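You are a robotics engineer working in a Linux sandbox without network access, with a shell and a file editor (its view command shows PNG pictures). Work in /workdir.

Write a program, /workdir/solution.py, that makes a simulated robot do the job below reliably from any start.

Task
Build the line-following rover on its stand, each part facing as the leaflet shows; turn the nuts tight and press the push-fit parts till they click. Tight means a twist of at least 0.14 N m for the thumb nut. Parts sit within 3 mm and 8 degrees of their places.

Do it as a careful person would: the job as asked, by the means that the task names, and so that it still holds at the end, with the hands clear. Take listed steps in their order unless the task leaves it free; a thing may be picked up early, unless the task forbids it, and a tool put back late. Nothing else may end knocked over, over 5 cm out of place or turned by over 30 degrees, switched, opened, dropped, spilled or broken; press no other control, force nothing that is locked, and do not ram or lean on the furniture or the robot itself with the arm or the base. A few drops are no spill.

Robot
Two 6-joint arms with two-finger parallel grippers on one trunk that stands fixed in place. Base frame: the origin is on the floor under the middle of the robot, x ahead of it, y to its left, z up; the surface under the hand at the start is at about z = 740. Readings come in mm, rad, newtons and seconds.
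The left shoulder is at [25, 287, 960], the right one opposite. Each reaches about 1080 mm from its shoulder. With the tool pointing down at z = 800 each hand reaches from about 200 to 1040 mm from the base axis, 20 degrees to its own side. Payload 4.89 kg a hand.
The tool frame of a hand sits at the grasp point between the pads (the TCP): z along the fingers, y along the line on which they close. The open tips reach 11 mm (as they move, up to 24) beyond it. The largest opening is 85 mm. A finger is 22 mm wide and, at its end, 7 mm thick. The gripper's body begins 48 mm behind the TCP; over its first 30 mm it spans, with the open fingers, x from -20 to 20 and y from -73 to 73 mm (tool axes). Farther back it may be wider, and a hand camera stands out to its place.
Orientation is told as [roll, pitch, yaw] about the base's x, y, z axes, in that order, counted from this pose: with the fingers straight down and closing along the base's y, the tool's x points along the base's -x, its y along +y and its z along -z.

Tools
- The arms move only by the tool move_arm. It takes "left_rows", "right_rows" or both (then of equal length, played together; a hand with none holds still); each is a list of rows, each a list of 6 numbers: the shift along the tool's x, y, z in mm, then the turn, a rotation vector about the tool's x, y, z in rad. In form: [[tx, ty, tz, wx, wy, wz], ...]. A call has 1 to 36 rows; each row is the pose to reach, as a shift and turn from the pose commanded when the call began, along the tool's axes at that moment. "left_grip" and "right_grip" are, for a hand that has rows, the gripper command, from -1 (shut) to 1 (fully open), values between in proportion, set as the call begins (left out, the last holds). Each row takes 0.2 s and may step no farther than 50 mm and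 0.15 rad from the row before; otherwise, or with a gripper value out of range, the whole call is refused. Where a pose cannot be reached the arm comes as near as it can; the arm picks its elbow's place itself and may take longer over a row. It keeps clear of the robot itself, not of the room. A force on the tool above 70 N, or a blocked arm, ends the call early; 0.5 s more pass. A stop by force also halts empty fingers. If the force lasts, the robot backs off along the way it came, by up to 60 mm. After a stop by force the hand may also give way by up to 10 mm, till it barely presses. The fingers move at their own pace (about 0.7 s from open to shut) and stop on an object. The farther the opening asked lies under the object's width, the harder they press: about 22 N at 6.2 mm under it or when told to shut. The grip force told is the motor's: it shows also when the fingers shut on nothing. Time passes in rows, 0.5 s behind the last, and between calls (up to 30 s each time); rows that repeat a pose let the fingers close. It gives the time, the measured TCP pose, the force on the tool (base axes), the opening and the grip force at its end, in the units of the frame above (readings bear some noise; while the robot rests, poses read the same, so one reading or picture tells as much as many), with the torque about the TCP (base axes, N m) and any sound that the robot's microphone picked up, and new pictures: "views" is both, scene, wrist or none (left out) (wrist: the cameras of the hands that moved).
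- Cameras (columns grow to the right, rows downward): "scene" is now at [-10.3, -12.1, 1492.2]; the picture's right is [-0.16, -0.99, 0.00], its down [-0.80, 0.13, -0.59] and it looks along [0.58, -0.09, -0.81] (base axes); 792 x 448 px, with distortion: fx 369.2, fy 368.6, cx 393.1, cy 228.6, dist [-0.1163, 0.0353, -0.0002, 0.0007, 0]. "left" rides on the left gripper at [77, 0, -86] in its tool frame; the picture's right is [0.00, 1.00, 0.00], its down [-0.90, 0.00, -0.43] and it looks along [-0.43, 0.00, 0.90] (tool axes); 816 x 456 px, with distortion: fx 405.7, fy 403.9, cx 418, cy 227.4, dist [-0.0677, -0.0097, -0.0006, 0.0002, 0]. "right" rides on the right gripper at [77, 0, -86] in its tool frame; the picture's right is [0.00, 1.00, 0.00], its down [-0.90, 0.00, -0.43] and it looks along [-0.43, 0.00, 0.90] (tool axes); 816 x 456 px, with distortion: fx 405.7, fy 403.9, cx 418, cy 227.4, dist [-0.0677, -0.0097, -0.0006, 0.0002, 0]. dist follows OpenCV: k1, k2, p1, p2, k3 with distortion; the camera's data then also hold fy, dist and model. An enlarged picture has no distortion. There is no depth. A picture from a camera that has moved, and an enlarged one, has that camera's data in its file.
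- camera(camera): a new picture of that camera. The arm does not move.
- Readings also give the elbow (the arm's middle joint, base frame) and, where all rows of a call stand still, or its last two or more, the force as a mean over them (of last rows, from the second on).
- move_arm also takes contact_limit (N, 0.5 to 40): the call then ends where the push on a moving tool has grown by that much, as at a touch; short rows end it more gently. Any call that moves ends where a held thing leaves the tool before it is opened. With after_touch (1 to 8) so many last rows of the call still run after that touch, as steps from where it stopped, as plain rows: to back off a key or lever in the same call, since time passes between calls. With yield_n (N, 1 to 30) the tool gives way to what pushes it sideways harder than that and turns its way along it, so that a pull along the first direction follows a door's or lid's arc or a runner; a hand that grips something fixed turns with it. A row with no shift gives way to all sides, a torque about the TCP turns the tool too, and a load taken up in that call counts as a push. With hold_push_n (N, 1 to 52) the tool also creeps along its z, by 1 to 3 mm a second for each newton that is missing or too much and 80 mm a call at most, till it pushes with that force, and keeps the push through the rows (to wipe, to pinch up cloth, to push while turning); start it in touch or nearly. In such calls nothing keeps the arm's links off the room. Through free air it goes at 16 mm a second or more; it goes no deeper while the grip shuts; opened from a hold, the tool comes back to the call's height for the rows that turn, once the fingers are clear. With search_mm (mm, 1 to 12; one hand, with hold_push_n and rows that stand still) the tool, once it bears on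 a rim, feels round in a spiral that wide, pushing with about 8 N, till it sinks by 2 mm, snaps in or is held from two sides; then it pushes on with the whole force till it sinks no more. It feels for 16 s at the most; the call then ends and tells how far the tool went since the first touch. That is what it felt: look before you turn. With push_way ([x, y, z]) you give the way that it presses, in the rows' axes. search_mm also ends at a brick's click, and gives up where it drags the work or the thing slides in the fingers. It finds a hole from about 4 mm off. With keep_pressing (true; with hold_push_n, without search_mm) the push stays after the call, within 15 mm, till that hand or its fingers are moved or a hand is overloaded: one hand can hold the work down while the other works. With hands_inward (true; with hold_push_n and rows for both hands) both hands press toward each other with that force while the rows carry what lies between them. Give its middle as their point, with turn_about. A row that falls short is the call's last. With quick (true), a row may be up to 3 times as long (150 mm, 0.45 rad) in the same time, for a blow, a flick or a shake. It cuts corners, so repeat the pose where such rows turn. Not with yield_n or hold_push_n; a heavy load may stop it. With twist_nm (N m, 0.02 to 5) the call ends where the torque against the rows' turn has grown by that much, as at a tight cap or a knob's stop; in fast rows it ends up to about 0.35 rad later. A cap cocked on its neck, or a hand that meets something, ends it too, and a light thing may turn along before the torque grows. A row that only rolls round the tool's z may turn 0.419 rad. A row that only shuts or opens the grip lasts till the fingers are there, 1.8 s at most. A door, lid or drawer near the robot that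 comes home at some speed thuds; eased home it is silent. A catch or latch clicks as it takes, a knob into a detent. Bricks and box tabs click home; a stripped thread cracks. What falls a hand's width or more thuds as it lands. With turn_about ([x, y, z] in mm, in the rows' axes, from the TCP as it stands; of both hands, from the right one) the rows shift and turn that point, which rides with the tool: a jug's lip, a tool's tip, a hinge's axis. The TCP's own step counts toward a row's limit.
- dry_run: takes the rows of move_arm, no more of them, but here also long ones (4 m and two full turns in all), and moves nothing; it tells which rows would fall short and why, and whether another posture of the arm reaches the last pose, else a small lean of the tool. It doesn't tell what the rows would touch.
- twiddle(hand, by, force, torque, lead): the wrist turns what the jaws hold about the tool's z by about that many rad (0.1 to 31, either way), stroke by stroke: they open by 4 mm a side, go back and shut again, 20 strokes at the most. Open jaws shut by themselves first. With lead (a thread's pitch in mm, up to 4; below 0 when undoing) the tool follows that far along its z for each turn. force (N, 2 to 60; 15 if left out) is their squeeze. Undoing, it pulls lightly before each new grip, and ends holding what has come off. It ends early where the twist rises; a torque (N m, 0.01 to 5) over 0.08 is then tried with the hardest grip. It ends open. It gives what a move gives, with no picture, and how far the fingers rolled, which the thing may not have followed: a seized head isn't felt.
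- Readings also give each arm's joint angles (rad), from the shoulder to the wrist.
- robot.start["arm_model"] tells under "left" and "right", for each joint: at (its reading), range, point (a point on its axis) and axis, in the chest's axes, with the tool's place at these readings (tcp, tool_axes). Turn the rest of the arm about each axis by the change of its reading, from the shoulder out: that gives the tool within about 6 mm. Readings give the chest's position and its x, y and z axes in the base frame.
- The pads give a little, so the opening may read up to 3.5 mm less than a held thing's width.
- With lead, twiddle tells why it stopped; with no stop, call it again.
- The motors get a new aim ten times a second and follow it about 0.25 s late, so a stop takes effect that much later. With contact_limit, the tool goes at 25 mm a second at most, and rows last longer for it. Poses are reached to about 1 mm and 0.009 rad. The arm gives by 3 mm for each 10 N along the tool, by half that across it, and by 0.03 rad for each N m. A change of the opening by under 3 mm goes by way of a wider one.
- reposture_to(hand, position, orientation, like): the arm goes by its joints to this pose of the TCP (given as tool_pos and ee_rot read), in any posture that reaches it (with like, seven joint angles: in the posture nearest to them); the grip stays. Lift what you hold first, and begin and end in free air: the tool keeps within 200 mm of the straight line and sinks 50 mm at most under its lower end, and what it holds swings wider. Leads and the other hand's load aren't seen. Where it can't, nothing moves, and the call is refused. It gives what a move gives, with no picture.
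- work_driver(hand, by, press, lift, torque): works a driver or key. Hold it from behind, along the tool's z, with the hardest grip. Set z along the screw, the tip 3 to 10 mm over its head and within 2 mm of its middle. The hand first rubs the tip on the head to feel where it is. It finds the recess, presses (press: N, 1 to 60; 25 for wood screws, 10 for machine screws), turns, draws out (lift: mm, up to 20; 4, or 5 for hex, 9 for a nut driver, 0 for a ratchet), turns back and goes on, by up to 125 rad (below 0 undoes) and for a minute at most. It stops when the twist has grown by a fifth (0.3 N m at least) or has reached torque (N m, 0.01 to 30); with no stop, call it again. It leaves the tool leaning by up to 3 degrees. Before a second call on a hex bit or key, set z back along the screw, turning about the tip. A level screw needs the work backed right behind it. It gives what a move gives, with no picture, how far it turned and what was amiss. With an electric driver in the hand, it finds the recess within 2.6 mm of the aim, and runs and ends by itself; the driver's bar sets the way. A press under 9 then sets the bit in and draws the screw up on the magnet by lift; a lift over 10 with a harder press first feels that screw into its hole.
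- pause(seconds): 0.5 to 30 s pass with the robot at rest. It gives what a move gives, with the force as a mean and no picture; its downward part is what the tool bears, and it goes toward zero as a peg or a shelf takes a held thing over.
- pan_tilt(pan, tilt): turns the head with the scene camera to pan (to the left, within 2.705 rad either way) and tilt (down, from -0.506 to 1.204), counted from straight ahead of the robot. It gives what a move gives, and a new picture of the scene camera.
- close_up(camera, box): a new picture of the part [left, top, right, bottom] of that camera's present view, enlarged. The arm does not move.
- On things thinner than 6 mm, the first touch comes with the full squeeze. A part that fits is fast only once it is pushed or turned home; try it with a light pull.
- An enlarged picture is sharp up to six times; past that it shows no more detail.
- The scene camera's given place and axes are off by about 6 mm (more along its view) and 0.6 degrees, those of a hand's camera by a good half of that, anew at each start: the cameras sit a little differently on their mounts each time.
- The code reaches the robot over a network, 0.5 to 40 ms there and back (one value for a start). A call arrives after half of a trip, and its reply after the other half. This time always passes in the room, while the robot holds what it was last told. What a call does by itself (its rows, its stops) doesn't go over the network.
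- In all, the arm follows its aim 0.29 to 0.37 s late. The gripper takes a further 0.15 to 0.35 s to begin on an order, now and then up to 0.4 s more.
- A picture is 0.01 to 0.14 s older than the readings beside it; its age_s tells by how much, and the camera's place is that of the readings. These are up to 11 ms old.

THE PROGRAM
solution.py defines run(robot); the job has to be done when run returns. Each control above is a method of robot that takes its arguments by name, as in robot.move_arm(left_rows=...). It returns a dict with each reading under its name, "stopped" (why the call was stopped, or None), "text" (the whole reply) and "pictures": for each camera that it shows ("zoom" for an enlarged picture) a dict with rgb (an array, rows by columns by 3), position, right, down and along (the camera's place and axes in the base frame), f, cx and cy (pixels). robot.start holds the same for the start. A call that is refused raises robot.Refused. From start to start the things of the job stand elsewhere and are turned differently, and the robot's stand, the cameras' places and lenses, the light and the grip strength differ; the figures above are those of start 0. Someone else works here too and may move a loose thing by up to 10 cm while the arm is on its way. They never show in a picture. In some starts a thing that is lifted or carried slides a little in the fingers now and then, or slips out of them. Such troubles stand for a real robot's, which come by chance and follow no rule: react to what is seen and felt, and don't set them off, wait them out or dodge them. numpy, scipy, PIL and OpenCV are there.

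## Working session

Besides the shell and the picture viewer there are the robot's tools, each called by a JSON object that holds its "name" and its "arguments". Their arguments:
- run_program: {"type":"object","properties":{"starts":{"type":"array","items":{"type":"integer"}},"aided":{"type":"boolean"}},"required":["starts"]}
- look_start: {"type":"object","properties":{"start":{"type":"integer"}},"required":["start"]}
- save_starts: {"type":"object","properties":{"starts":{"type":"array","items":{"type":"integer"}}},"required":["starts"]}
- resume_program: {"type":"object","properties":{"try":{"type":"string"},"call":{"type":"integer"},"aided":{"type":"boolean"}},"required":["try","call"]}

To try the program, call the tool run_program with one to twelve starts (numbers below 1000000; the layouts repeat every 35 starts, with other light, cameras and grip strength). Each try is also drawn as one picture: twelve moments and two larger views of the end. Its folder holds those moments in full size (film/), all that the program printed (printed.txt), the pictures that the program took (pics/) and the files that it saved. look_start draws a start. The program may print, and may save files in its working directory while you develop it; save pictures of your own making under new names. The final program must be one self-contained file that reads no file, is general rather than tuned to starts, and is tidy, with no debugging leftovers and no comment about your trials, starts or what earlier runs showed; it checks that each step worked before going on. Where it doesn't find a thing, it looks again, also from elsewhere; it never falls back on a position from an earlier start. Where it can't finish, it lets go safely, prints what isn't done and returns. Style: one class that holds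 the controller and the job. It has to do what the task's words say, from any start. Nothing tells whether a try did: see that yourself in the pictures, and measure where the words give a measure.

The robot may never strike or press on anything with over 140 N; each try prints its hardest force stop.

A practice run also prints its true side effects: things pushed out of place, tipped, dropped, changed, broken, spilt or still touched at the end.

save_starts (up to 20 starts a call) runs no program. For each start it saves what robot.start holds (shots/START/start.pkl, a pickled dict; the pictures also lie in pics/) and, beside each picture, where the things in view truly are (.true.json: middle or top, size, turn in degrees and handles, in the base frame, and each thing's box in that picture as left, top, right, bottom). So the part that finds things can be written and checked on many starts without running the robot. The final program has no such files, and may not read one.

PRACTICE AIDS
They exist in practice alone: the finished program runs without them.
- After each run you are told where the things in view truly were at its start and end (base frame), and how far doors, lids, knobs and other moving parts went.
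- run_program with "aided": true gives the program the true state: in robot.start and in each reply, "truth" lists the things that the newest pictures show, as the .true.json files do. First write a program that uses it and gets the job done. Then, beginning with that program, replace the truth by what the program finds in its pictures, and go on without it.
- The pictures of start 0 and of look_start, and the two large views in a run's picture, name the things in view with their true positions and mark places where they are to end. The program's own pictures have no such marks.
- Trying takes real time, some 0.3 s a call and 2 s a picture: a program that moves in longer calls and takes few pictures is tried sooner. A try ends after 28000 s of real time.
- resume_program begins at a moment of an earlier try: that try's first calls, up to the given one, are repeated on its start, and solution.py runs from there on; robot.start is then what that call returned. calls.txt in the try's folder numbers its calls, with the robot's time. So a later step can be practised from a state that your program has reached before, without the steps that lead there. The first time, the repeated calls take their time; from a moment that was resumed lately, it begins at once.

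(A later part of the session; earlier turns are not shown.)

```bash
cd /workdir; cat src/f_job.py | sed -n 1,420p
```

```text
# ---------------------------------------------------------------- the job

HEADROOM = 105.0                    # above the table, nothing loose reaches this high
WORK_AREA = (65, -25, 0), (305, 525)  # its middle in the chassis' frame, and half its length and width
ON_LEVEL = stiffness((20, 20, 1), (0.005, 0.005, 0.2))
IN_STAND = stiffness((1.5, 1.5, 0.2), (0.002, 0.002, 0.015))
UPRIGHT = stiffness((20, 20, 0.02), (1e-4, 1e-4, 0.2))
JOLTED = stiffness((6, 6, 0.2), (0.002, 0.002, 0.05))
ROOM = 0.7                          # the least room that the fingers need
TIGHT = 0.2                         # the twist in N m at which a nut is surely tight
ATTEMPTS = 20                       # how often a step is begun afresh


class RoverBuilder:
    """Moves the arms, keeps track of where everything is, and builds the rover."""

    def __init__(self, robot):
        self.robot, self.state = robot, robot.start
        self.mounts = {hand: HAND_CAMERA for hand in SIDE}
        self.table = 740.0
        self.bases = {}      # the chassis and, once it is on, the deck, each with the parts fitted to it
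        self.furniture = []  # the stand, the boards, the deck's rest and the leaflet
        self.loose = []      # the parts that lie about
        self.load = None     # the part in a hand, with its pose in the tool's frame
        self.astray = []     # the parts that have gone, each where it was last seen or felt
        self.mishaps = []    # the hands and tool poses with which this step has failed so far
        self.phantoms = []   # things that seemed to be parts, but not from near
        self.album = []      # earlier views of the work area, by which to tell what has fallen there since
        self.owed = 0        # how many clicks or tight twists are lacking for all fitted parts to be fast
        self.popped = False  # whether something has been heard to pop out of its seat during this step
        self.grips = {}      # for each kind of part, the ways to hold it
        self.done, self.to_do = [], list(STEPS)

    # ------------------------------------------------------------ moving

    def tool(self, hand):
        axes = Rotation.from_euler('xyz', self.state[hand + '_ee_rot']).as_matrix() @ downward()
        return pose(self.state[hand + '_tool_pos'], axes)

    def width(self, hand):
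        return self.state[hand + '_width']

    def play(self, hand, poses, opening=None, **options):
        """Moves through poses, counted from where the hand stands. False if something stopped it."""
        if opening is not None:
            options[hand + '_grip'] = float(np.clip(2 * opening / OPEN - 1, -1, 1))
        base = self.tool(hand)
        for first in range(0, len(poses), 22):
            batch = poses[first:first + 22]
            steps = [inverse(base) @ goal for goal in batch]
            rows = [np.round(np.r_[step[:3, 3], turn_vector(step[:3, :3])], 5).tolist() for step in steps]
            self.state, base = self.robot.move_arm(**{hand + '_rows': rows}, **options), batch[-1]
            self.listen()
            if self.state['stopped']:
                return False
        return True

    def listen(self):
        heard = ' '.join(line for line in self.state['text'].splitlines() if line.startswith('heard'))
        self.owed += heard.count('pop') - heard.count('snap')
        self.popped |= 'pop' in heard

    def move(self, hand, goal, opening=None, stride=40.0, **options):
        return self.play(hand, path(hand, self.tool(hand), goal, stride) + [goal], opening, **options)

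    def stay(self, hand, rows, opening=None, **options):
        return self.play(hand, [self.tool(hand)] * rows, opening, **options)

    def home_in(self, hand, goal, within):
        """Moves gently to a pose and takes out what is left of the error."""
        for _ in range(5):
            shift, angle = gap(self.tool(hand), goal)
            if shift < within and angle < 0.006:
                break
            if not self.move(hand, goal, stride=10, contact_limit=6):
                return False
        return True

    def force(self, hand):
        return np.array(self.state.get(hand + '_mean force', self.state[hand + '_wrist_force']))

    def resistance(self, hand, way):
        return -self.force(hand) @ way

    def nudge(self, hand, shift):
        self.play(hand, [shifted(self.tool(hand), shift)] * 3)

    def advance(self, hand, way, length, most):
        """Feels its way forward by `length`, or until a click, a pop or a resistance of `most`.

        It gives way to what pushes it sideways, and at the end it takes the push off.
        """
        start, owed, free = self.tool(hand), self.owed, 2
        for _ in range(50):
            left = length - (self.tool(hand) - start)[:3, 3] @ way
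            if left < 0.5 or self.owed != owed or self.resistance(hand, way) > most or self.dropped(hand):
                break
            if free < 2 or left < 2:
                aside = self.force(hand) + way * self.resistance(hand, way)
                self.nudge(hand, way * max(most / 20, 0.6) + aside / 10 * (np.linalg.norm(aside) > 1.5))
                free = free + 1 if self.resistance(hand, way) < 1.2 else 0
                continue
            end, rows, free = shifted(self.tool(hand), way * left), [], 0
            while left > 0:
                left = max(left - np.clip(left / 8, 0.7, 3), 0)
                rows.append(shifted(end, -way * left))
            if self.play(hand, rows, contact_limit=2.5):
                break
        for _ in range(4):
            if self.resistance(hand, way) > 2.5:
                self.nudge(hand, -way * self.resistance(hand, way) / 4)

    def travel(self, hand, goal, opening=None):
        """Goes to a pose by a way that keeps clear of everything. A load is carried low, so that it can't fall far."""
        start, cloud = self.tool(hand), self.obstacles()
        span = (0, OPEN) if opening is not None else (self.width(hand),) * 2
        far = np.hypot(*(goal - start)[:2, 3]) > 70
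        floors = self.table, self.table + far * (28 if self.load else HEADROOM - 15), self.table

        def room(tool, floor):
            return clearance(hand, tool, span, cloud, floor, self.load) if reachable(hand, tool, 3) else -99

        def leeway(tool):
            return next(depth for depth in range(0, 1000, 8) if room(shifted(tool, -(depth + 8) * Z), floors[1]) < 12)

        enough, best, most = min(15, room(start, self.table) - 2, room(goal, self.table) - 2), None, -np.inf
        for rise, back in sorted(itertools.product((0, 30, 60, 110, 180, 260), (0, 70, 160)), key=sum):
            height = max(start[2, 3], goal[2, 3]) + rise
            up, over = (shifted(p, (height - p[2, 3]) * Z - back * X) for p in (start, goal))
            legs = [path(hand, a, b, 20 if self.load else 40) for a, b in ((start, up), (up, over), (over, goal))]
            least = [min(room(tool, floor) for tool in leg) for leg, floor in zip(legs, floors)]
            merit = min(least[0] - min(enough, 0), *least[1:])
            if merit > most:
                best, most, level = legs[0] + legs[1] + legs[2], merit, [] if back else [up] + legs[1]
            if merit >= max(enough, 0):
                break
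        if self.load and far and level:
            depths = minimum_filter1d([leeway(tool) for tool in level], 3)
            low = [shifted(tool, -depth * Z) for tool, depth in zip(level, depths)]
            best = [tool for a, b in zip([start] + low, low + [goal]) for tool in path(hand, a, b, 25)]
        if most >= min(enough, 3) and self.play(hand, best + [goal] * 2, opening):
            if gap(self.tool(hand), goal)[0] < 10:
                return True
        if not self.dropped(hand):
            self.mishaps.append((hand, goal))
        return False

    def back_off(self, hand, length=55):
        return self.move(hand, self.tool(hand) @ pose(-length * Z), stride=20)

    def park(self, hand):
        goal = pose((480, SIDE[hand] * 500, 1080), downward())
        if gap(self.tool(hand), goal)[0] > 20 and not self.travel(hand, goal, OPEN):
            raise RuntimeError(f'the {hand} arm finds no way back')

    def use(self, hand):
        """Makes room for one hand by parking the other."""
        self.park('left' if hand == 'right' else 'right')

    # ------------------------------------------------------------ what is where

    @property
    def chassis(self):
        return self.bases['chassis'].pose

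    def work_area(self, margin=(0, 0)):
        return apply(self.chassis, WORK_AREA[0]), np.add(WORK_AREA[1], margin)

    def fixed(self):
        return list(self.bases.values()) + self.furniture

    def known(self, without=None):
        return self.fixed() + [t for t in self.loose if t is not without]

    def screens(self, part):
        """The things that may hide a part."""
        return [t for t in self.known(part) if t.kind.name != 'board'
                and np.hypot(*(t.pose - part.pose)[:2, 3]) < size_of(t.body) + 120]

    def forget(self, part):
        self.loose = [t for t in self.loose if t is not part]

    def obstacles(self, things=None):
        things = self.known() if things is None else things
        points = np.concatenate([np.empty((0, 3))] + [apply(t.pose, t.body.skin) for t in things])
        return cloud_of(points[points[:, 2] > self.table + 2])

    def relief(self, things, middle, extent):
        """A grid over an area, each point raised to the top of the things there."""
        lines = [np.arange(-half, half + 1, 6.0) + centre for centre, half in zip(middle, extent)]
        grid = np.stack(np.meshgrid(*lines, self.table, indexing='ij'), -1)[:, :, 0]
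        points = self.obstacles(things).data
        cells = np.round((points[:, :2] - grid[0, 0, :2]) / 6).astype(int)
        inside = ((cells >= 0) & (cells < grid.shape[:2])).all(1)
        np.maximum.at(grid[..., 2], tuple(cells[inside].T), points[inside, 2])
        return grid

    def floors(self, point, radius):
        """The heights at which something may rest near a point."""
        tops = self.relief([t for t in self.fixed() if t.kind is not LEAFLET], point, (radius, radius))[..., 2]
        low, high = np.percentile(tops, (5, 97))
        low, high = low if low < point[2] else self.table, max(high, low + min(radius / 6, 12))
        return np.linspace(low, high, int((high - low) / 5 + 0.5) + 1)

    def track(self, base, views, part):
        """Finds again where the rover is, which has some play in its stand. A part may hide some of it."""
        body, views = base.body, [screened(view, [part], base.body) for view in views]
        fit = fitted(body, base.pose, views, (3, 1.5, 0.8), IN_STAND)
        if fit.share < (FOUND + LIKELY) / 2:
            jolted = refine_widely(body, base.pose, views, 5, JOLTED)
            fit = jolted if jolted.share > LIKELY else fit
        change = fit.pose @ inverse(base.pose)
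        for each in self.bases.values():
            each.pose = change @ each.pose

    def missing(self, part):
        return sum(step.kind is part for step in self.to_do) - sum(t.kind is part for t in self.loose)

    # ------------------------------------------------------------ looking

    def picture(self, camera, centre, half):
        """An enlarged picture about a pixel, `half` rows up and down, with its camera's pose as given."""
        size = np.array(self.robot.start['pictures'][camera]['rgb'].shape[1::-1])
        half = size * np.clip(half / size[1], 0.1, 0.5)
        centre = np.clip(centre, half, size - half)
        frame_box = [int(round(v)) for v in np.r_[centre - half, centre + half]]
        picture = self.robot.close_up(camera=camera, box=frame_box)['pictures']['zoom']
        axes = Rotation.from_matrix(np.transpose([picture[way] for way in ('right', 'down', 'along')])).as_matrix()
        return picture, pose(picture['position'], axes)

    def look(self, hand, point, radius, screens=()):
        """A view of what lies within a radius of a point, by a hand's camera from where it stands."""
        lens, tool = self.robot.start['pictures'][hand], self.tool(hand)
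        local = apply(inverse(tool @ self.mounts[hand]), point)
        scale = lens['f'] / local[2]
        picture, given = self.picture(hand, local[:2] * scale + (lens['cx'], lens['cy']), radius * scale)
        tool[:3, :3] = given[:3, :3] @ HAND_CAMERA[:3, :3].T
        view = make_view(picture, tool @ self.mounts[hand],
                         [(shape(fingers(self.width(hand)), 50), tool)] + [(t.body, t.pose) for t in screens])
        view.hand, view.tool, view.target = hand, tool, (point, radius)
        return view

    def go_and_look(self, hand, point, radius, cost, ranges=(220, 290, 370), without=None):
        """Looks at a point from the place that costs least and gives a free sight. None if there is none."""
        others = [t for t in self.known(without) if np.hypot(*(t.pose[:3, 3] - point)[:2]) < size_of(t.body) + 120]
        cloud, options = self.obstacles(), []
        for far, yaw, lean in itertools.product(ranges, np.arange(-4, 4) * np.pi / 4, (0.35, 0, -0.3, -0.6)):
            axes = downward(yaw, lean)
            tool = pose(point - axes @ apply(HAND_CAMERA, far * Z), axes)
            if reachable(hand, tool):
                options.append((cost(tool, axes @ HAND_CAMERA[:3, 2]) + (far - ranges[0]) / 250, tool))

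        def hindrance(tool):
            if clearance(hand, tool, (OPEN, OPEN), cloud, self.table + HEADROOM - 20, least=20) < 20:
                return np.inf
            eye = apply(tool, HAND_CAMERA[:3, 3])
            depths = [cast(t.body, apply(inverse(t.pose), eye), unit([point - eye]) @ t.pose[:3, :3]).min()
                      for t in others]
            return 2.0 * (min(depths, default=np.inf) < np.linalg.norm(point - eye) - 15)

        self.use(hand)
        tool = cheapest(options, hindrance)[1]
        if tool is None or not self.travel(hand, tool, OPEN):
            return None
        return self.look(hand, point, radius, self.screens(without) if without else ())

    def look_anew(self, hand, point, radius, views, axis=None, **options):
        """Adds a view of a point from a direction unlike those of the views so far, and roughly along an axis."""
        roll = posture(hand, self.tool(hand)).roll
        wanted = 0.75 if len(views) < 2 else 1.3

        def cost(tool, sight):
            novelty = min((np.arccos(np.clip(sight @ unit(point - v.eye), -1, 1)) for v in views), default=wanted)
            slant = np.arccos(-sight[2])
            return (3 * max(wanted - novelty, 0) + 0.1 * abs(posture(hand, tool).roll - roll)
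                    + abs(slant - 0.45) * (1.0 if len(views) < 2 else 0.2)
                    + (0 if axis is None else 6 * max(0.65 - abs(sight @ axis), 0)))

        view = self.go_and_look(hand, point, radius, cost, **options)
        if view:
            views.append(view)
        return view

    # ------------------------------------------------------------ getting to know the room

    def find_stand(self):
        """Finds the chassis and the leaflet, roughly, with the head's camera."""
        square = resting_turns(CHASSIS, np.arange(-0.3, 0.31, 0.1))
        for pan in (0.0, 0.35, -0.35):
            self.state = self.robot.pan_tilt(pan=pan, tilt=0.8)
            lens = self.state['pictures']['scene']
            view = make_view(*self.picture('scene', np.array([lens['cx'], lens['cy']]), 0.4 * lens['f']))
            guesses = search(CHASSIS, between_boards(view, self.table + 8) + 50 * X, [view], 70,
                             [self.table + TABLE_BELOW_CHASSIS - 3], square, keep=3)
            best = max((fitted(CHASSIS.body, guess, [view], (8, 4, 2), ON_LEVEL) for guess in guesses),
                       key=lambda fit: fit.total)
            if best.share > FOUND:
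                break
        else:
            raise RuntimeError('the chassis is nowhere to be seen')
        self.bases['chassis'] = thing(CHASSIS, best.pose)
        behind = apply(self.chassis, (250, -110, 0))
        self.state = self.robot.pan_tilt(pan=float(np.arctan2(behind[1], behind[0])), tilt=0.65)
        view = make_view(*self.picture('scene', np.array([lens['cx'], lens['cy']]), 0.45 * lens['f']))
        turns = resting_turns(LEAFLET, np.arange(-0.8, 0.81, 0.1))
        leaflet = search(LEAFLET, behind, [view], 170, [self.table + 4], turns)[0]
        self.furniture = [thing(LEAFLET, refine(LEAFLET.body, leaflet, [view], (24, 12, 6), UPRIGHT)[0])]

    def calibrate(self, hand):
        """Measures how a hand's camera sits on its mount by looking at the chassis from several sides."""
        views = []
        for ranges in ((190, 240, 300), (260, 330, 400)):
            for yaw, lean in ((0, 0.35), (0, -0.6), (0.8, 0), (1.6, -0.3), (-0.8, 0.35), (-1.6, -0.3), (-2.4, 0.35)):
                wanted = pose(axes=downward(yaw * SIDE[hand], lean))
                views.append(self.go_and_look(hand, apply(self.chassis, (5, 0, 0)), 200,
                                              lambda tool, sight: gap(tool, wanted)[1], ranges))
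            found = true_mount([view for view in views if view], self.mounts[hand], self.chassis)
            if found:
                self.mounts[hand], self.bases['chassis'].pose = found
                self.table = self.chassis[2, 3] - TABLE_BELOW_CHASSIS
                return
        raise RuntimeError(f'the {hand} camera gets too few views of the chassis')

    def sweep(self, hand, slant=0.0):
        """Views from above of a hand's side of the work area."""
        views = []
        for row, x in enumerate((265, 140, 15, -110)):
            for y in (140, 350)[::1 if row % 2 else -1]:
                point = apply(self.chassis, (x, SIDE[hand] * y, -TABLE_BELOW_CHASSIS))
                views.append(self.go_and_look(hand, point, 400, lambda tool, sight: abs(np.arccos(-sight[2]) - slant)
                                              + gap(tool, pose(axes=downward(0, 0.35 - slant)))[1], (320, 400, 480)))
        return [view for view in views if view]

    def tour(self, slant=0.0):
        """Views of the whole work area, and of the rover from all round."""
        views = []
        for hand in SIDE:
            views += self.sweep(hand, slant)
            for heading in (0.5, 1.6, 2.5):
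                wanted = unit(turn(-SIDE[hand] * heading * Z) @ X - 0.8 * Z)
                views.append(self.go_and_look(hand, self.chassis[:3, 3], 170, lambda tool, sight: -6 * sight @ wanted,
                                              (300, 380)))
        return [view for view in views if view]

    def fill_album(self):
        self.album = self.tour()
        self.find_deck_rest(self.album)
        for view in self.album:
            view.rgb, view.lab = None, view.lab.round().astype(np.int8)

    def revisit(self):
        """New views from where those of the album were taken."""
        views = []
        for earlier in self.album:
            self.use(earlier.hand)
            if self.travel(earlier.hand, earlier.tool, OPEN):
                views.append(self.look(earlier.hand, *earlier.target))
                views[-1].earlier = earlier
        return views

    def find_furniture(self, views):
        leaflet = self.furniture[0]
        leaflet.pose = refine_widely(LEAFLET.body, leaflet.pose, views, 14, UPRIGHT).pose
        foot = thing(LEAFLET_FOOT, shifted(levelled(leaflet.pose), (self.table - leaflet.pose[2, 3]) * Z))
        self.furniture += [foot] + [thing(part, self.chassis) for part in [STAND] + KEEP_OUT]
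        for side, part in BOARDS.items():
            near = apply(self.chassis, (-50, side * 244, -24))
            chosen = sorted(views, key=lambda view: np.linalg.norm(view.eye - near))[:5]
            guess = search(part, near, chosen, 60, [self.table], resting_turns(part, np.arange(-0.3, 0.31, 0.05)))[0]
            self.furniture.append(thing(part, refine_widely(part.body, guess, chosen, 10, UPRIGHT).pose))

    def find_deck_rest(self, views):
        """Finds the wooden rest, unless the deck hides it."""
        decks, fits = [t for t in self.loose if t.kind is DECK], []
        places = spots(DECK_REST, views, self.known(), [self.relief([], *self.work_area()) + 12 * Z], 4)
        for place in places + [t.pose[:3, 3] for t in decks]:
            chosen = [screened(view, decks) for view in best_views(views, place, 30)]
            if chosen:
                guess = search(DECK_REST, place, chosen, 65, [self.table], resting_turns(DECK_REST))[0]
                fits.append(fitted(DECK_REST.body, guess, chosen, (6, 3, 1.5), UPRIGHT))
        best = max(fits, key=lambda fit: fit.share, default=None)
        if best and best.share > FAINT:
            self.furniture = [t for t in self.furniture if t.kind is not DECK_REST] + [thing(DECK_REST, best.pose)]

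    def identify(self, part, views, places, count, least, reach=None):
        """Tries the part at some places in turn; gives up to `count` new things with more than `least` evidence."""
        size, seeming, found = size_of(part.body), [], []
        for tried, place in enumerate(places):
            screens = self.screens(thing(part, pose(place)))
            chosen = best_views([screened(view, screens) for view in views], place, min(size, 30))
            if chosen:
                guesses = search(part, place, chosen, reach or 8 + 0.5 * size, self.floors(place, size + (reach or 0)),
                                 resting_turns(part), tilts=1, keep=3)
                fits = sorted(settle(part, guesses, chosen), key=lambda fit: -fit.share)
                seeming += [thing(part, fit.pose, fit.share) for fit in fits if self.possible(part, fit.pose)][:1]
            found = []
            for guess in sorted(seeming, key=lambda guess: -guess.share):
                if guess.share > least and len(found) < count and self.is_new(guess, found):
                    found.append(guess)
            if sum(t.share > max(CERTAIN - 0.02 * tried, LIKELY) for t in found) == count:
                break
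        return found

    def sunk(self, part, place):
        """Whether a part at a pose would be sunk into the rover. Only the shiny parts have studs through them."""
        return any(overlap(part, place, base) > (0.25 if part in SHINY else 0.05) for base in self.bases.values())

    def possible(self, part, place):
        """Whether the rover and the furniture leave room for a part at a pose."""
        return not self.sunk(part, place) and all(
            overlap(part, place, t, 2.5 * (t.kind is LEAFLET)) < 0.25 for t in self.furniture)

    def is_new(self, guess, others=()):
        """Whether a thing that seems to be a part may be one, and is none that has been found or given up before."""
        phantoms = [t for t in self.phantoms if t.kind is guess.kind and guess.share < max(t.share, FAINT) + 0.25]
        return self.possible(guess.kind, guess.pose) and all(
            overlap(guess.kind, guess.pose, t) < 0.25 for t in self.loose + phantoms + list(others))
```

```bash
cd /workdir; cat src/f_job.py | sed -n 420,800p
```

```text
    def places_for(self, part, views, middle, extent):
        """The likeliest places for the missing parts of a kind within an area: near the table, or on the rover."""
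        table, rover = (self.relief(things, middle, extent) for things in ([], self.bases.values()))
        heights = [12] + [32] * (part in (SONAR, WHEEL, SPACER)) + [72] * (part is MAST)
        levels = [table + height * Z for height in heights] + [np.maximum(table + 12 * Z, rover + 7 * Z)]
        return spots(part, views, self.known(), levels, 6 * self.missing(part) + 4)

    def find_parts(self, part, views, least=FOUND):
        """Adds to the loose parts the missing ones of a kind that the views show."""
        if self.missing(part):
            places = self.places_for(part, views, *self.work_area())
            self.loose += self.identify(part, views, places, self.missing(part), least)

    def survey(self):
        for hand in SIDE:
            self.park(hand)
        self.find_stand()
        views = []
        for hand in ('right', 'left'):
            self.calibrate(hand)
            views += self.sweep(hand)
        self.find_furniture(views)
        self.find_parts(DECK, views)
        self.find_deck_rest(views)
        for part in (CONTROLLER, RED_MOTOR, BLUE_MOTOR, SONAR, WHEEL, CELL, MAST, SENSOR):
            self.find_parts(part, views)
        for part, least in ((NUT, CERTAIN), (SPACER, FOUND), (NUT, FOUND), (SPACER, FAINT), (NUT, FAINT)):
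            self.find_parts(part, views, least)

    def locate(self, part):
        """Looks closely at a loose part until its pose is beyond doubt. False if it is not there."""
        kind_, size = part.kind, size_of(part.body)
        hand, near, views = hand_for(part.pose[:3, 3]), part.pose[:3, 3], []
        for _ in range(6):
            axis = part.pose[:3, 1] if kind_ is WHEEL and views else None
            if not self.look_anew(hand, near, 1.2 * size + 16, views, axis, without=part):
                break
            if len(views) < 2:
                continue
            guesses = search(kind_, near, views[-3:], max(18, 0.6 * size), self.floors(near, size),
                             resting_turns(kind_), tilts=2)
            fits = settle(kind_, guesses + [part.pose], views, (size / 5 + 2, size / 10 + 1, 1.5, 0.8))
            part.pose, part.share, part.views = fits[0].pose, fits[0].share, views
            if fits[0].share < FAINT and len(views) > 2:
                return False
            if kind_ is WHEEL:
                sided = by_its_hole(part.pose, views)
                if sided is None:
                    continue
                fits = settle(kind_, [sided], views, (1.5, 0.8))
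                part.pose = fits[0].pose
            lead = min(0.06 * fits[0].total, 25)
            if all(fits[0].total - fit.total > lead for fit in fits[1:]) and (fits[0].share > FOUND or len(views) > 2):
                return True
        return len(views) > 1 and fits[0].share > FAINT

    def dismiss(self, part):
        """Takes note that a part is not where it seemed to be."""
        self.forget(part)
        self.phantoms.append(part)
        self.astray.append(part)

    def confirm(self, part):
        """Locates a loose part; one that is not there counts as gone astray."""
        believed, there = part.pose, self.locate(part) and not self.sunk(part.kind, part.pose)
        if not there:
            part.pose = believed
            self.dismiss(part)
        return there

    def follow_up(self, part, views, area, likely, enough):
        """Looks closely wherever some views suggest a missing part: within an area, or about some likely points.

        What then has enough evidence counts as found. Gives the things that remain in doubt.
        """
        def guesses():
            places = self.places_for(part, views, *area)
            yield from self.identify(part, views, places, self.missing(part), FAINT)
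            yield from self.identify(part, views, likely, 1, FAINT, reach=55)
            yield from self.identify(part, views, places, 2, FAINT)
            yield from (thing(part, pose(place)) for place in places[:2])

        tried, doubtful = [], []
        for guess in guesses():
            if all(gap(guess.pose, other.pose)[0] > 0.7 * size_of(part.body) for other in tried):
                tried.append(guess)
                if self.locate(guess) and self.is_new(guess):
                    (self.loose if guess.share > enough else doubtful).append(guess)
            if not self.missing(part):
                break
        return doubtful

    def hunt(self, part, near):
        """Looks for a missing part about a place, and then all over the work area, from above and aslant."""
        near, views = np.r_[near[:2], self.table + 10], []
        for _ in range(3):
            self.look_anew(hand_for(near), near, 170, views, ranges=(340, 420))
        doubtful = self.follow_up(part, views, (near, (170, 170)), [near], LIKELY)
        everywhere = self.work_area((90, 20))
        if self.missing(part) and part in SHINY and self.album:
            self.follow_up(part, self.revisit(), everywhere, [], FAINT)
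        tiles = apply(self.chassis, list(itertools.product((-80, 0, 80), (-40, 40), [0])))
        for slant in (0.0, 0.7):
            if self.missing(part):
                doubtful += self.follow_up(part, self.tour(slant), everywhere, tiles, LIKELY)
        for guess in sorted(doubtful, key=lambda guess: -guess.share):
            if self.missing(part) and self.is_new(guess):
                self.loose.append(guess)

    # ------------------------------------------------------------ planning

    def failures(self, hand, tool):
        """How often this step has failed with a hand at about a pose."""
        return sum(h == hand and (gap(p, tool) < np.array([65, 0.2])).all() for h, p in self.mishaps)

    def hardship(self, hand, tool, opening, cloud, way_in=(0, 0, 0)):
        """What it costs in room and reach to work at a tool pose that is reached from above or along `way_in`."""
        before = shifted(tool, -np.array(way_in))
        behind = [tool @ pose(-far * Z) for far in (28, 55)]
        room = 4.0 * all(reachable(hand, p) for p in (tool, behind[1], shifted(before, 20 * Z)))
        for place in [tool] + [before] * bool(np.any(way_in)) + behind:
            room = room if room < ROOM else clearance(hand, place, opening, cloud, self.table, most=room, least=ROOM)
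        if room < ROOM:
            return np.inf
        stance, failures = posture(hand, tool), self.failures(hand, tool)
        return (3 * (1 - room / 4) ** 2 + max(1 - stance.spare / 70, 0) + max(abs(stance.roll) - 2.2, 0)
                + 0.001 * np.hypot(*(tool[:2, 3] - SHOULDER[:2] * (1, -SIDE[hand]))) + 2 * failures)

    def plan(self, part, things, goals, way_in=(0, 0, 0), play=4.5, awkward=False):
        """The best way to take a loose part from among some things and bring it to one of its goals, or None.

        `goals` gives for a grip the (cost, pose) pairs of where the part may go.
        """
        if (part.kind.name, awkward) not in self.grips:
            self.grips[part.kind.name, awkward] = grips(part.kind, awkward)
        places, cloud, options = np.array(look_alikes(part.kind, part.pose)), self.obstacles(things), []
        for grip in self.grips[part.kind.name, awkward]:
            tools = places @ grip.tool
            costs = 1.5 * lean_of(tools) ** 2 + 2 * slope_of(tools)
            takes = [(costs[i] + more, (places[i], min(grip.width + spread, OPEN)))
                     for i in np.nonzero((lean_of(tools) < 1.1) & (slope_of(tools) < 0.55))[0]
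                     for spread, more in ((13, 0), (7, 0.6), (4, 1.8))]
            ends = takes and goals(grip)
            if ends:
                least = sum(min(cost for cost, _ in pairs) for pairs in (takes, ends))
                options += [(grip.cost + least, Record(hand=hand, grip=grip, takes=takes, ends=ends, least=least))
                            for hand in SIDE]

        def extra(plan):
            hand, grip = plan.hand, plan.grip
            cost, take = cheapest(plan.takes, lambda take: np.inf if self.failures(hand, take[0] @ grip.tool) > 1
                                  else self.hardship(hand, take[0] @ grip.tool, (grip.width, take[1]), cloud))
            if take is None:
                return np.inf
            plan.place, plan.opening = take
            more, plan.goal = cheapest(plan.ends, lambda goal: self.hardship(
                hand, goal @ grip.tool, (grip.width, grip.width + play), cloud, way_in))
            return cost + more - plan.least

        return cheapest(options, extra, patience=60)[1]

    def plan_seating(self, part, step, things):
        """The best way to carry a part straight to its seat, or None."""
        base = self.bases[step.on].pose
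        seats = base @ np.array(look_alikes(step.kind, step.pose))

        def goals(grip):
            tools = seats @ grip.tool
            outward = (unit((tools - self.chassis)[:, :3, 3] * (1, 1, 0)) * tools[:, :3, 0]).sum(1)
            costs = 3 * lean_of(tools) + 0.15 * (1 + outward)
            upright = (lean_of(tools) < step.kind.lean) & (slope_of(tools) < 0.05)
            return list(zip(costs[upright], seats[upright]))

        return self.plan(part, things, goals, base[:3, :3] @ step.way * (step.kind.engage + 6))

    def free_spots(self, part, avoid):
        """Level places with room for a part and the fingers.

        First come the roomy ones that are near, that both hands reach well and that are far from the table's edge.
        """
        grid = self.relief(self.known(part), apply(self.chassis, (10, 0, 0)), (200, 400))
        tops = grid[..., 2].astype(np.float32)

        def disc(radius):
            return cv2.getStructuringElement(cv2.MORPH_ELLIPSE, (2 * int(radius / 6) + 1,) * 2)

        cramped, found = np.clip(cv2.dilate(tops, disc(95)) - tops - 12, 0, 20), []
        remote = (np.hypot(grid[..., 0] - SHOULDER[0], np.abs(grid[..., 1]) - SHOULDER[1])
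                  + 0.5 * np.linalg.norm(grid - part.pose[:3, 3], axis=2)
                  + 3 * np.maximum(self.chassis[0, 3] - 70 - grid[..., 0], 0))
        for margin in (30, 15):
            room = disc(size_of(part.body) + margin)
            level = (cv2.dilate(tops, room) - cv2.erode(tops, room) < 2) & (tops < self.table + 10)
            level[:len(room) // 2] = False
            costs = remote + 10 * (30 - margin) + 12 * cramped
            found += [(cost, place) for cost, place in zip(costs[level], grid[level])
                      if all(np.hypot(*(place - other)[:2]) > 90 for other in avoid)]
        kept = []
        for _, place in sorted(found, key=lambda pair: pair[0]):
            if len(kept) < 8 and all(np.linalg.norm(place - other) > 60 for other in kept):
                kept.append(place)
        return kept

    def plan_relay(self, part, things, avoid, awkward):
        """The best way to put a part down in a free place, as nearly upright as can be, or None."""
        stands = [pose(place + 3 * Z, turn(Z * yaw)) for place in self.free_spots(part, avoid)
                  for yaw in (0, np.pi / 2, -np.pi / 2, np.pi)]
        ups, rests = [(0, up) for up in part.kind.rests] + [(20, part.pose[2, :3])] * awkward, []
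        for cost, up in ups:
            axes = between(up, Z)
            upset, height = np.arccos(np.clip(up[2], -1, 1)), lowest(part.body, axes)
            rests += [(cost + 6 * upset + 0.03 * height, place)
                      for place in look_alikes(part.kind, pose(height * Z, axes), np.pi / 4)]
        costs, places = (np.array(column) for column in zip(*rests))

        def goals(grip):
            tools = places @ grip.tool
            totals = costs + lean_of(tools) ** 2 + 4 * slope_of(tools)
            fit = np.nonzero((slope_of(tools) < (0.55 if awkward else 0.05)) & (lean_of(tools) < 0.95))[0]
            return [(totals[i] + 0.06 * rank, stand @ places[i])
                    for i in fit[np.argsort(totals[fit])[:4 if awkward else 2]] for rank, stand in enumerate(stands)]

        return self.plan(part, things, goals, play=10, awkward=awkward)

    def plan_prod(self, step, things):
        """The best hand and pose for pressing on a part in its seat with the shut finger tips, or None."""
        way, place, cloud = self.way(step), self.seat_of(step), self.obstacles(things)
        spot = place[:3, 3] + way * (step.kind.body.skin @ (way @ place[:3, :3])).min()
        options = []
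        for hand, yaw, lean in itertools.product(SIDE, np.arange(8) * np.pi / 4, (0, 0.3, -0.3)):
            axes = self.chassis[:3, :3] @ downward(yaw, lean)
            ahead, across, along = way @ axes
            if along > 0.25 and abs(across) < 0.05:
                contact = np.array([11 * np.sign(ahead) * (lean != 0), 0, tip(0)])
                options.append((abs(lean), (hand, pose(spot - axes @ contact, axes))))
        return cheapest(options, lambda option: self.hardship(
            option[0], shifted(option[1], -3 * way), (0, 0), cloud, way * 12))[1]

    def plan_push(self, part, cloud, way, length):
        """The cost of pushing a part along a level way with the shut finger tips, and the hand and its first pose."""
        own = self.obstacles([part])
        low, high = own.mins[2], own.maxes[2]

        def room(push):
            tips = np.r_[part.pose[:2, 3], push.height + 11 * np.sin(abs(push.lean))]
            tool = pose(tips, push.axes) @ pose(-tip(0) * Z)
            while nearest(gripper(0, 0), tool, own, 3, 2) < 2:
                tool = shifted(tool, -1.5 * way)
            push.start = tool
            return max(self.hardship(push.hand, shifted(tool, way * length * share), (0, 0), cloud)
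                       for share in (0, 0.5, 1))

        heading = np.arctan2(way[1], way[0])
        return cheapest([(abs(lean) + 0.1 * (height - low),
                          Record(hand=hand, axes=downward(heading + yaw, lean), lean=lean, height=height))
                         for hand in SIDE for yaw in np.arange(4) * np.pi / 2 for lean in (0, 0.4, -0.4, 0.8, -0.8)
                         for height in np.linspace(low + 0.5, high - 3, 3)], room)

    def plan_shove(self, part, things, avoid):
        """The best way to push a part that no hand can take to where one can, or None."""
        cloud, options = self.obstacles(things), []
        touching = min(nearest(part.body.solids, shifted(part.pose, 2 * Z), cloud, 0), 0)
        for length, heading in itertools.product((35, 15), np.arange(16) * np.pi / 8):
            way = turn(Z * heading) @ X
            places = [shifted(part.pose, way * far + 2 * Z) for far in range(length, 0, -5)]
            free = all(nearest(part.body.solids, place, cloud, 0) > touching - 0.5 for place in places)
            if free and (way[0] > -0.1 or places[0][0, 3] > self.chassis[0, 3] - 150):
                cost = -cloud.query(places[0][:3, 3] + 30 * Z)[0] / 20
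                options.append((cost, Record(way=way, length=length)))

        def extra(shove):
            cost, shove.push = self.plan_push(part, cloud, shove.way, shove.length + 3)
            there = thing(part.kind, shifted(part.pose, shove.way * shove.length))
            return cost / 10 + (0 if cost == np.inf or self.plan_relay(there, things, avoid, False) else 20)

        return cheapest(options, extra, patience=12)[1]

    def in_the_way(self, part, hand, tool, way_in, opening, load=None):
        """The other loose parts that a hand, or its load, would touch at a tool pose or before it."""
        return [t for t in self.loose if t is not part and any(
            clearance(hand, p, opening, self.obstacles([t]), -np.inf, load, 4) < ROOM
            for p in (tool, shifted(tool, -way_in)))]

    # ------------------------------------------------------------ handling

    def holding(self, hand):
        return self.load is not None and abs(self.width(hand) - self.load.grip.width + 0.8) < 3

    def dropped(self, hand):
        return self.load is not None and not self.holding(hand)

    def grasp(self, part, plan):
        """Closes the fingers on a part as planned. False if it has been moved, or if the fingers don't get it."""
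        hand, grip = plan.hand, plan.grip
        self.use(hand)
        if not self.travel(hand, plan.place @ grip.tool @ pose(-55 * Z), plan.opening):
            return False
        view = self.look(hand, part.pose[:3, 3], 1.2 * size_of(part.body) + 10, self.screens(part))
        place = refine(part.body, plan.place, part.views[-2:] + [view], (1.5, 0.8))[0]
        fit = rate(part.body, place, [view], 0.6)
        if fit.share < min(FAINT, part.share - FOUND) and fit.amount > 30:
            return False
        goal = nearest_alike(part.kind, place, plan.place) @ grip.tool
        down = all(self.move(hand, goal @ pose(-far * Z), stride=8, contact_limit=5) for far in (32, 0))
        if (down and self.home_in(hand, goal, 0.8)) or gap(self.tool(hand), goal)[0] < 2:
            self.stay(hand, 1, 0)
            held = inverse(self.tool(hand)) @ goal @ inverse(grip.tool)
            held[1, 3] = inverse(grip.tool)[1, 3]
            self.load = Record(kind=part.kind, body=part.body, grip=grip, pose=held)
            if self.holding(hand):
                self.forget(part)
                return True
            self.load = None
            self.stay(hand, 1, plan.opening)
        self.mishaps.append((hand, goal))
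        self.back_off(hand)
        part.misses += 1
        if part.misses > 1 and part.share < LIKELY:
            self.dismiss(part)
        return False

    def lift(self, hand):
        """Raises the held part, first drawing it out from under anything that is over it."""
        start, cloud = self.tool(hand), self.obstacles()

        def room(shift):
            return clearance(hand, shifted(start, shift), (self.width(hand),) * 2, cloud, -np.inf, self.load, 0.5)

        def free(aside):
            shifts = [aside / 2] + [aside + height * Z for height in range(0, 61, 5)]
            return all(room(shift + 2 * Z) > least for shift in shifts)

        least = min(room(0 * Z), room(2 * Z), 0) - 1
        asides = [turn(Z * k * np.pi / 6) @ X * far for far in (5, 10, 18, 28) for k in range(12)]
        if not free(0 * Z) and (aside := next(filter(free, asides), None)) is not None:
            self.move(hand, shifted(start, aside + 2 * Z), stride=4, contact_limit=6)
        self.draw(hand, Z)

    def draw(self, hand, way):
        self.move(hand, shifted(self.tool(hand), 25 * way), stride=10, contact_limit=12)

    def let_go(self, hand, play):
        """Opens the fingers a little and draws the hand back. Gives the part, now loose, where it was last felt."""
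        part, width = thing(self.load.kind, self.tool(hand) @ self.load.pose), self.load.grip.width
        self.load = None
        self.loose.append(part)
        self.stay(hand, 1, min(width + play, OPEN))
        self.back_off(hand)
        return part

    def lose(self, hand):
        """Takes note that the part has slipped out of the fingers."""
        self.astray.append(thing(self.load.kind, self.tool(hand) @ self.load.pose))
        self.load = None
        self.back_off(hand, 25)

    def put_down(self, hand, place):
        """Sets the held part down at a pose, or failing that, right below where it is."""
        goal = place @ inverse(self.load.pose)
        if self.holding(hand) and self.travel(hand, shifted(goal, 20 * Z)):
            self.move(hand, shifted(goal, -4 * Z), stride=3, contact_limit=3)
        elif self.holding(hand):
            here = self.tool(hand)
            self.move(hand, shifted(here, (self.table - here[2, 3]) * Z), stride=5, contact_limit=3)
        if self.holding(hand):
            self.let_go(hand, 10)
        else:
            self.lose(hand)

    def put_aside(self, hand):
        """Sets the held part down in a free place, turned as it is."""
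        part = thing(self.load.kind, self.tool(hand) @ self.load.pose)
        axes, cloud = part.pose[:3, :3], self.obstacles()
        places = [pose(spot + Z * lowest(part.body, axes), axes) for spot in self.free_spots(part, ())]
        self.put_down(hand, min(places, default=part.pose, key=lambda place: self.hardship(
            hand, shifted(place, 3 * Z) @ inverse(self.load.pose), (self.width(hand), self.width(hand) + 10), cloud)))

    def aim(self, hand, step, place):
        """Finds the held part and its base in one view. Gives the tool's pose for the part's place on that base."""
        load, base = self.load, self.bases[step.on]
```

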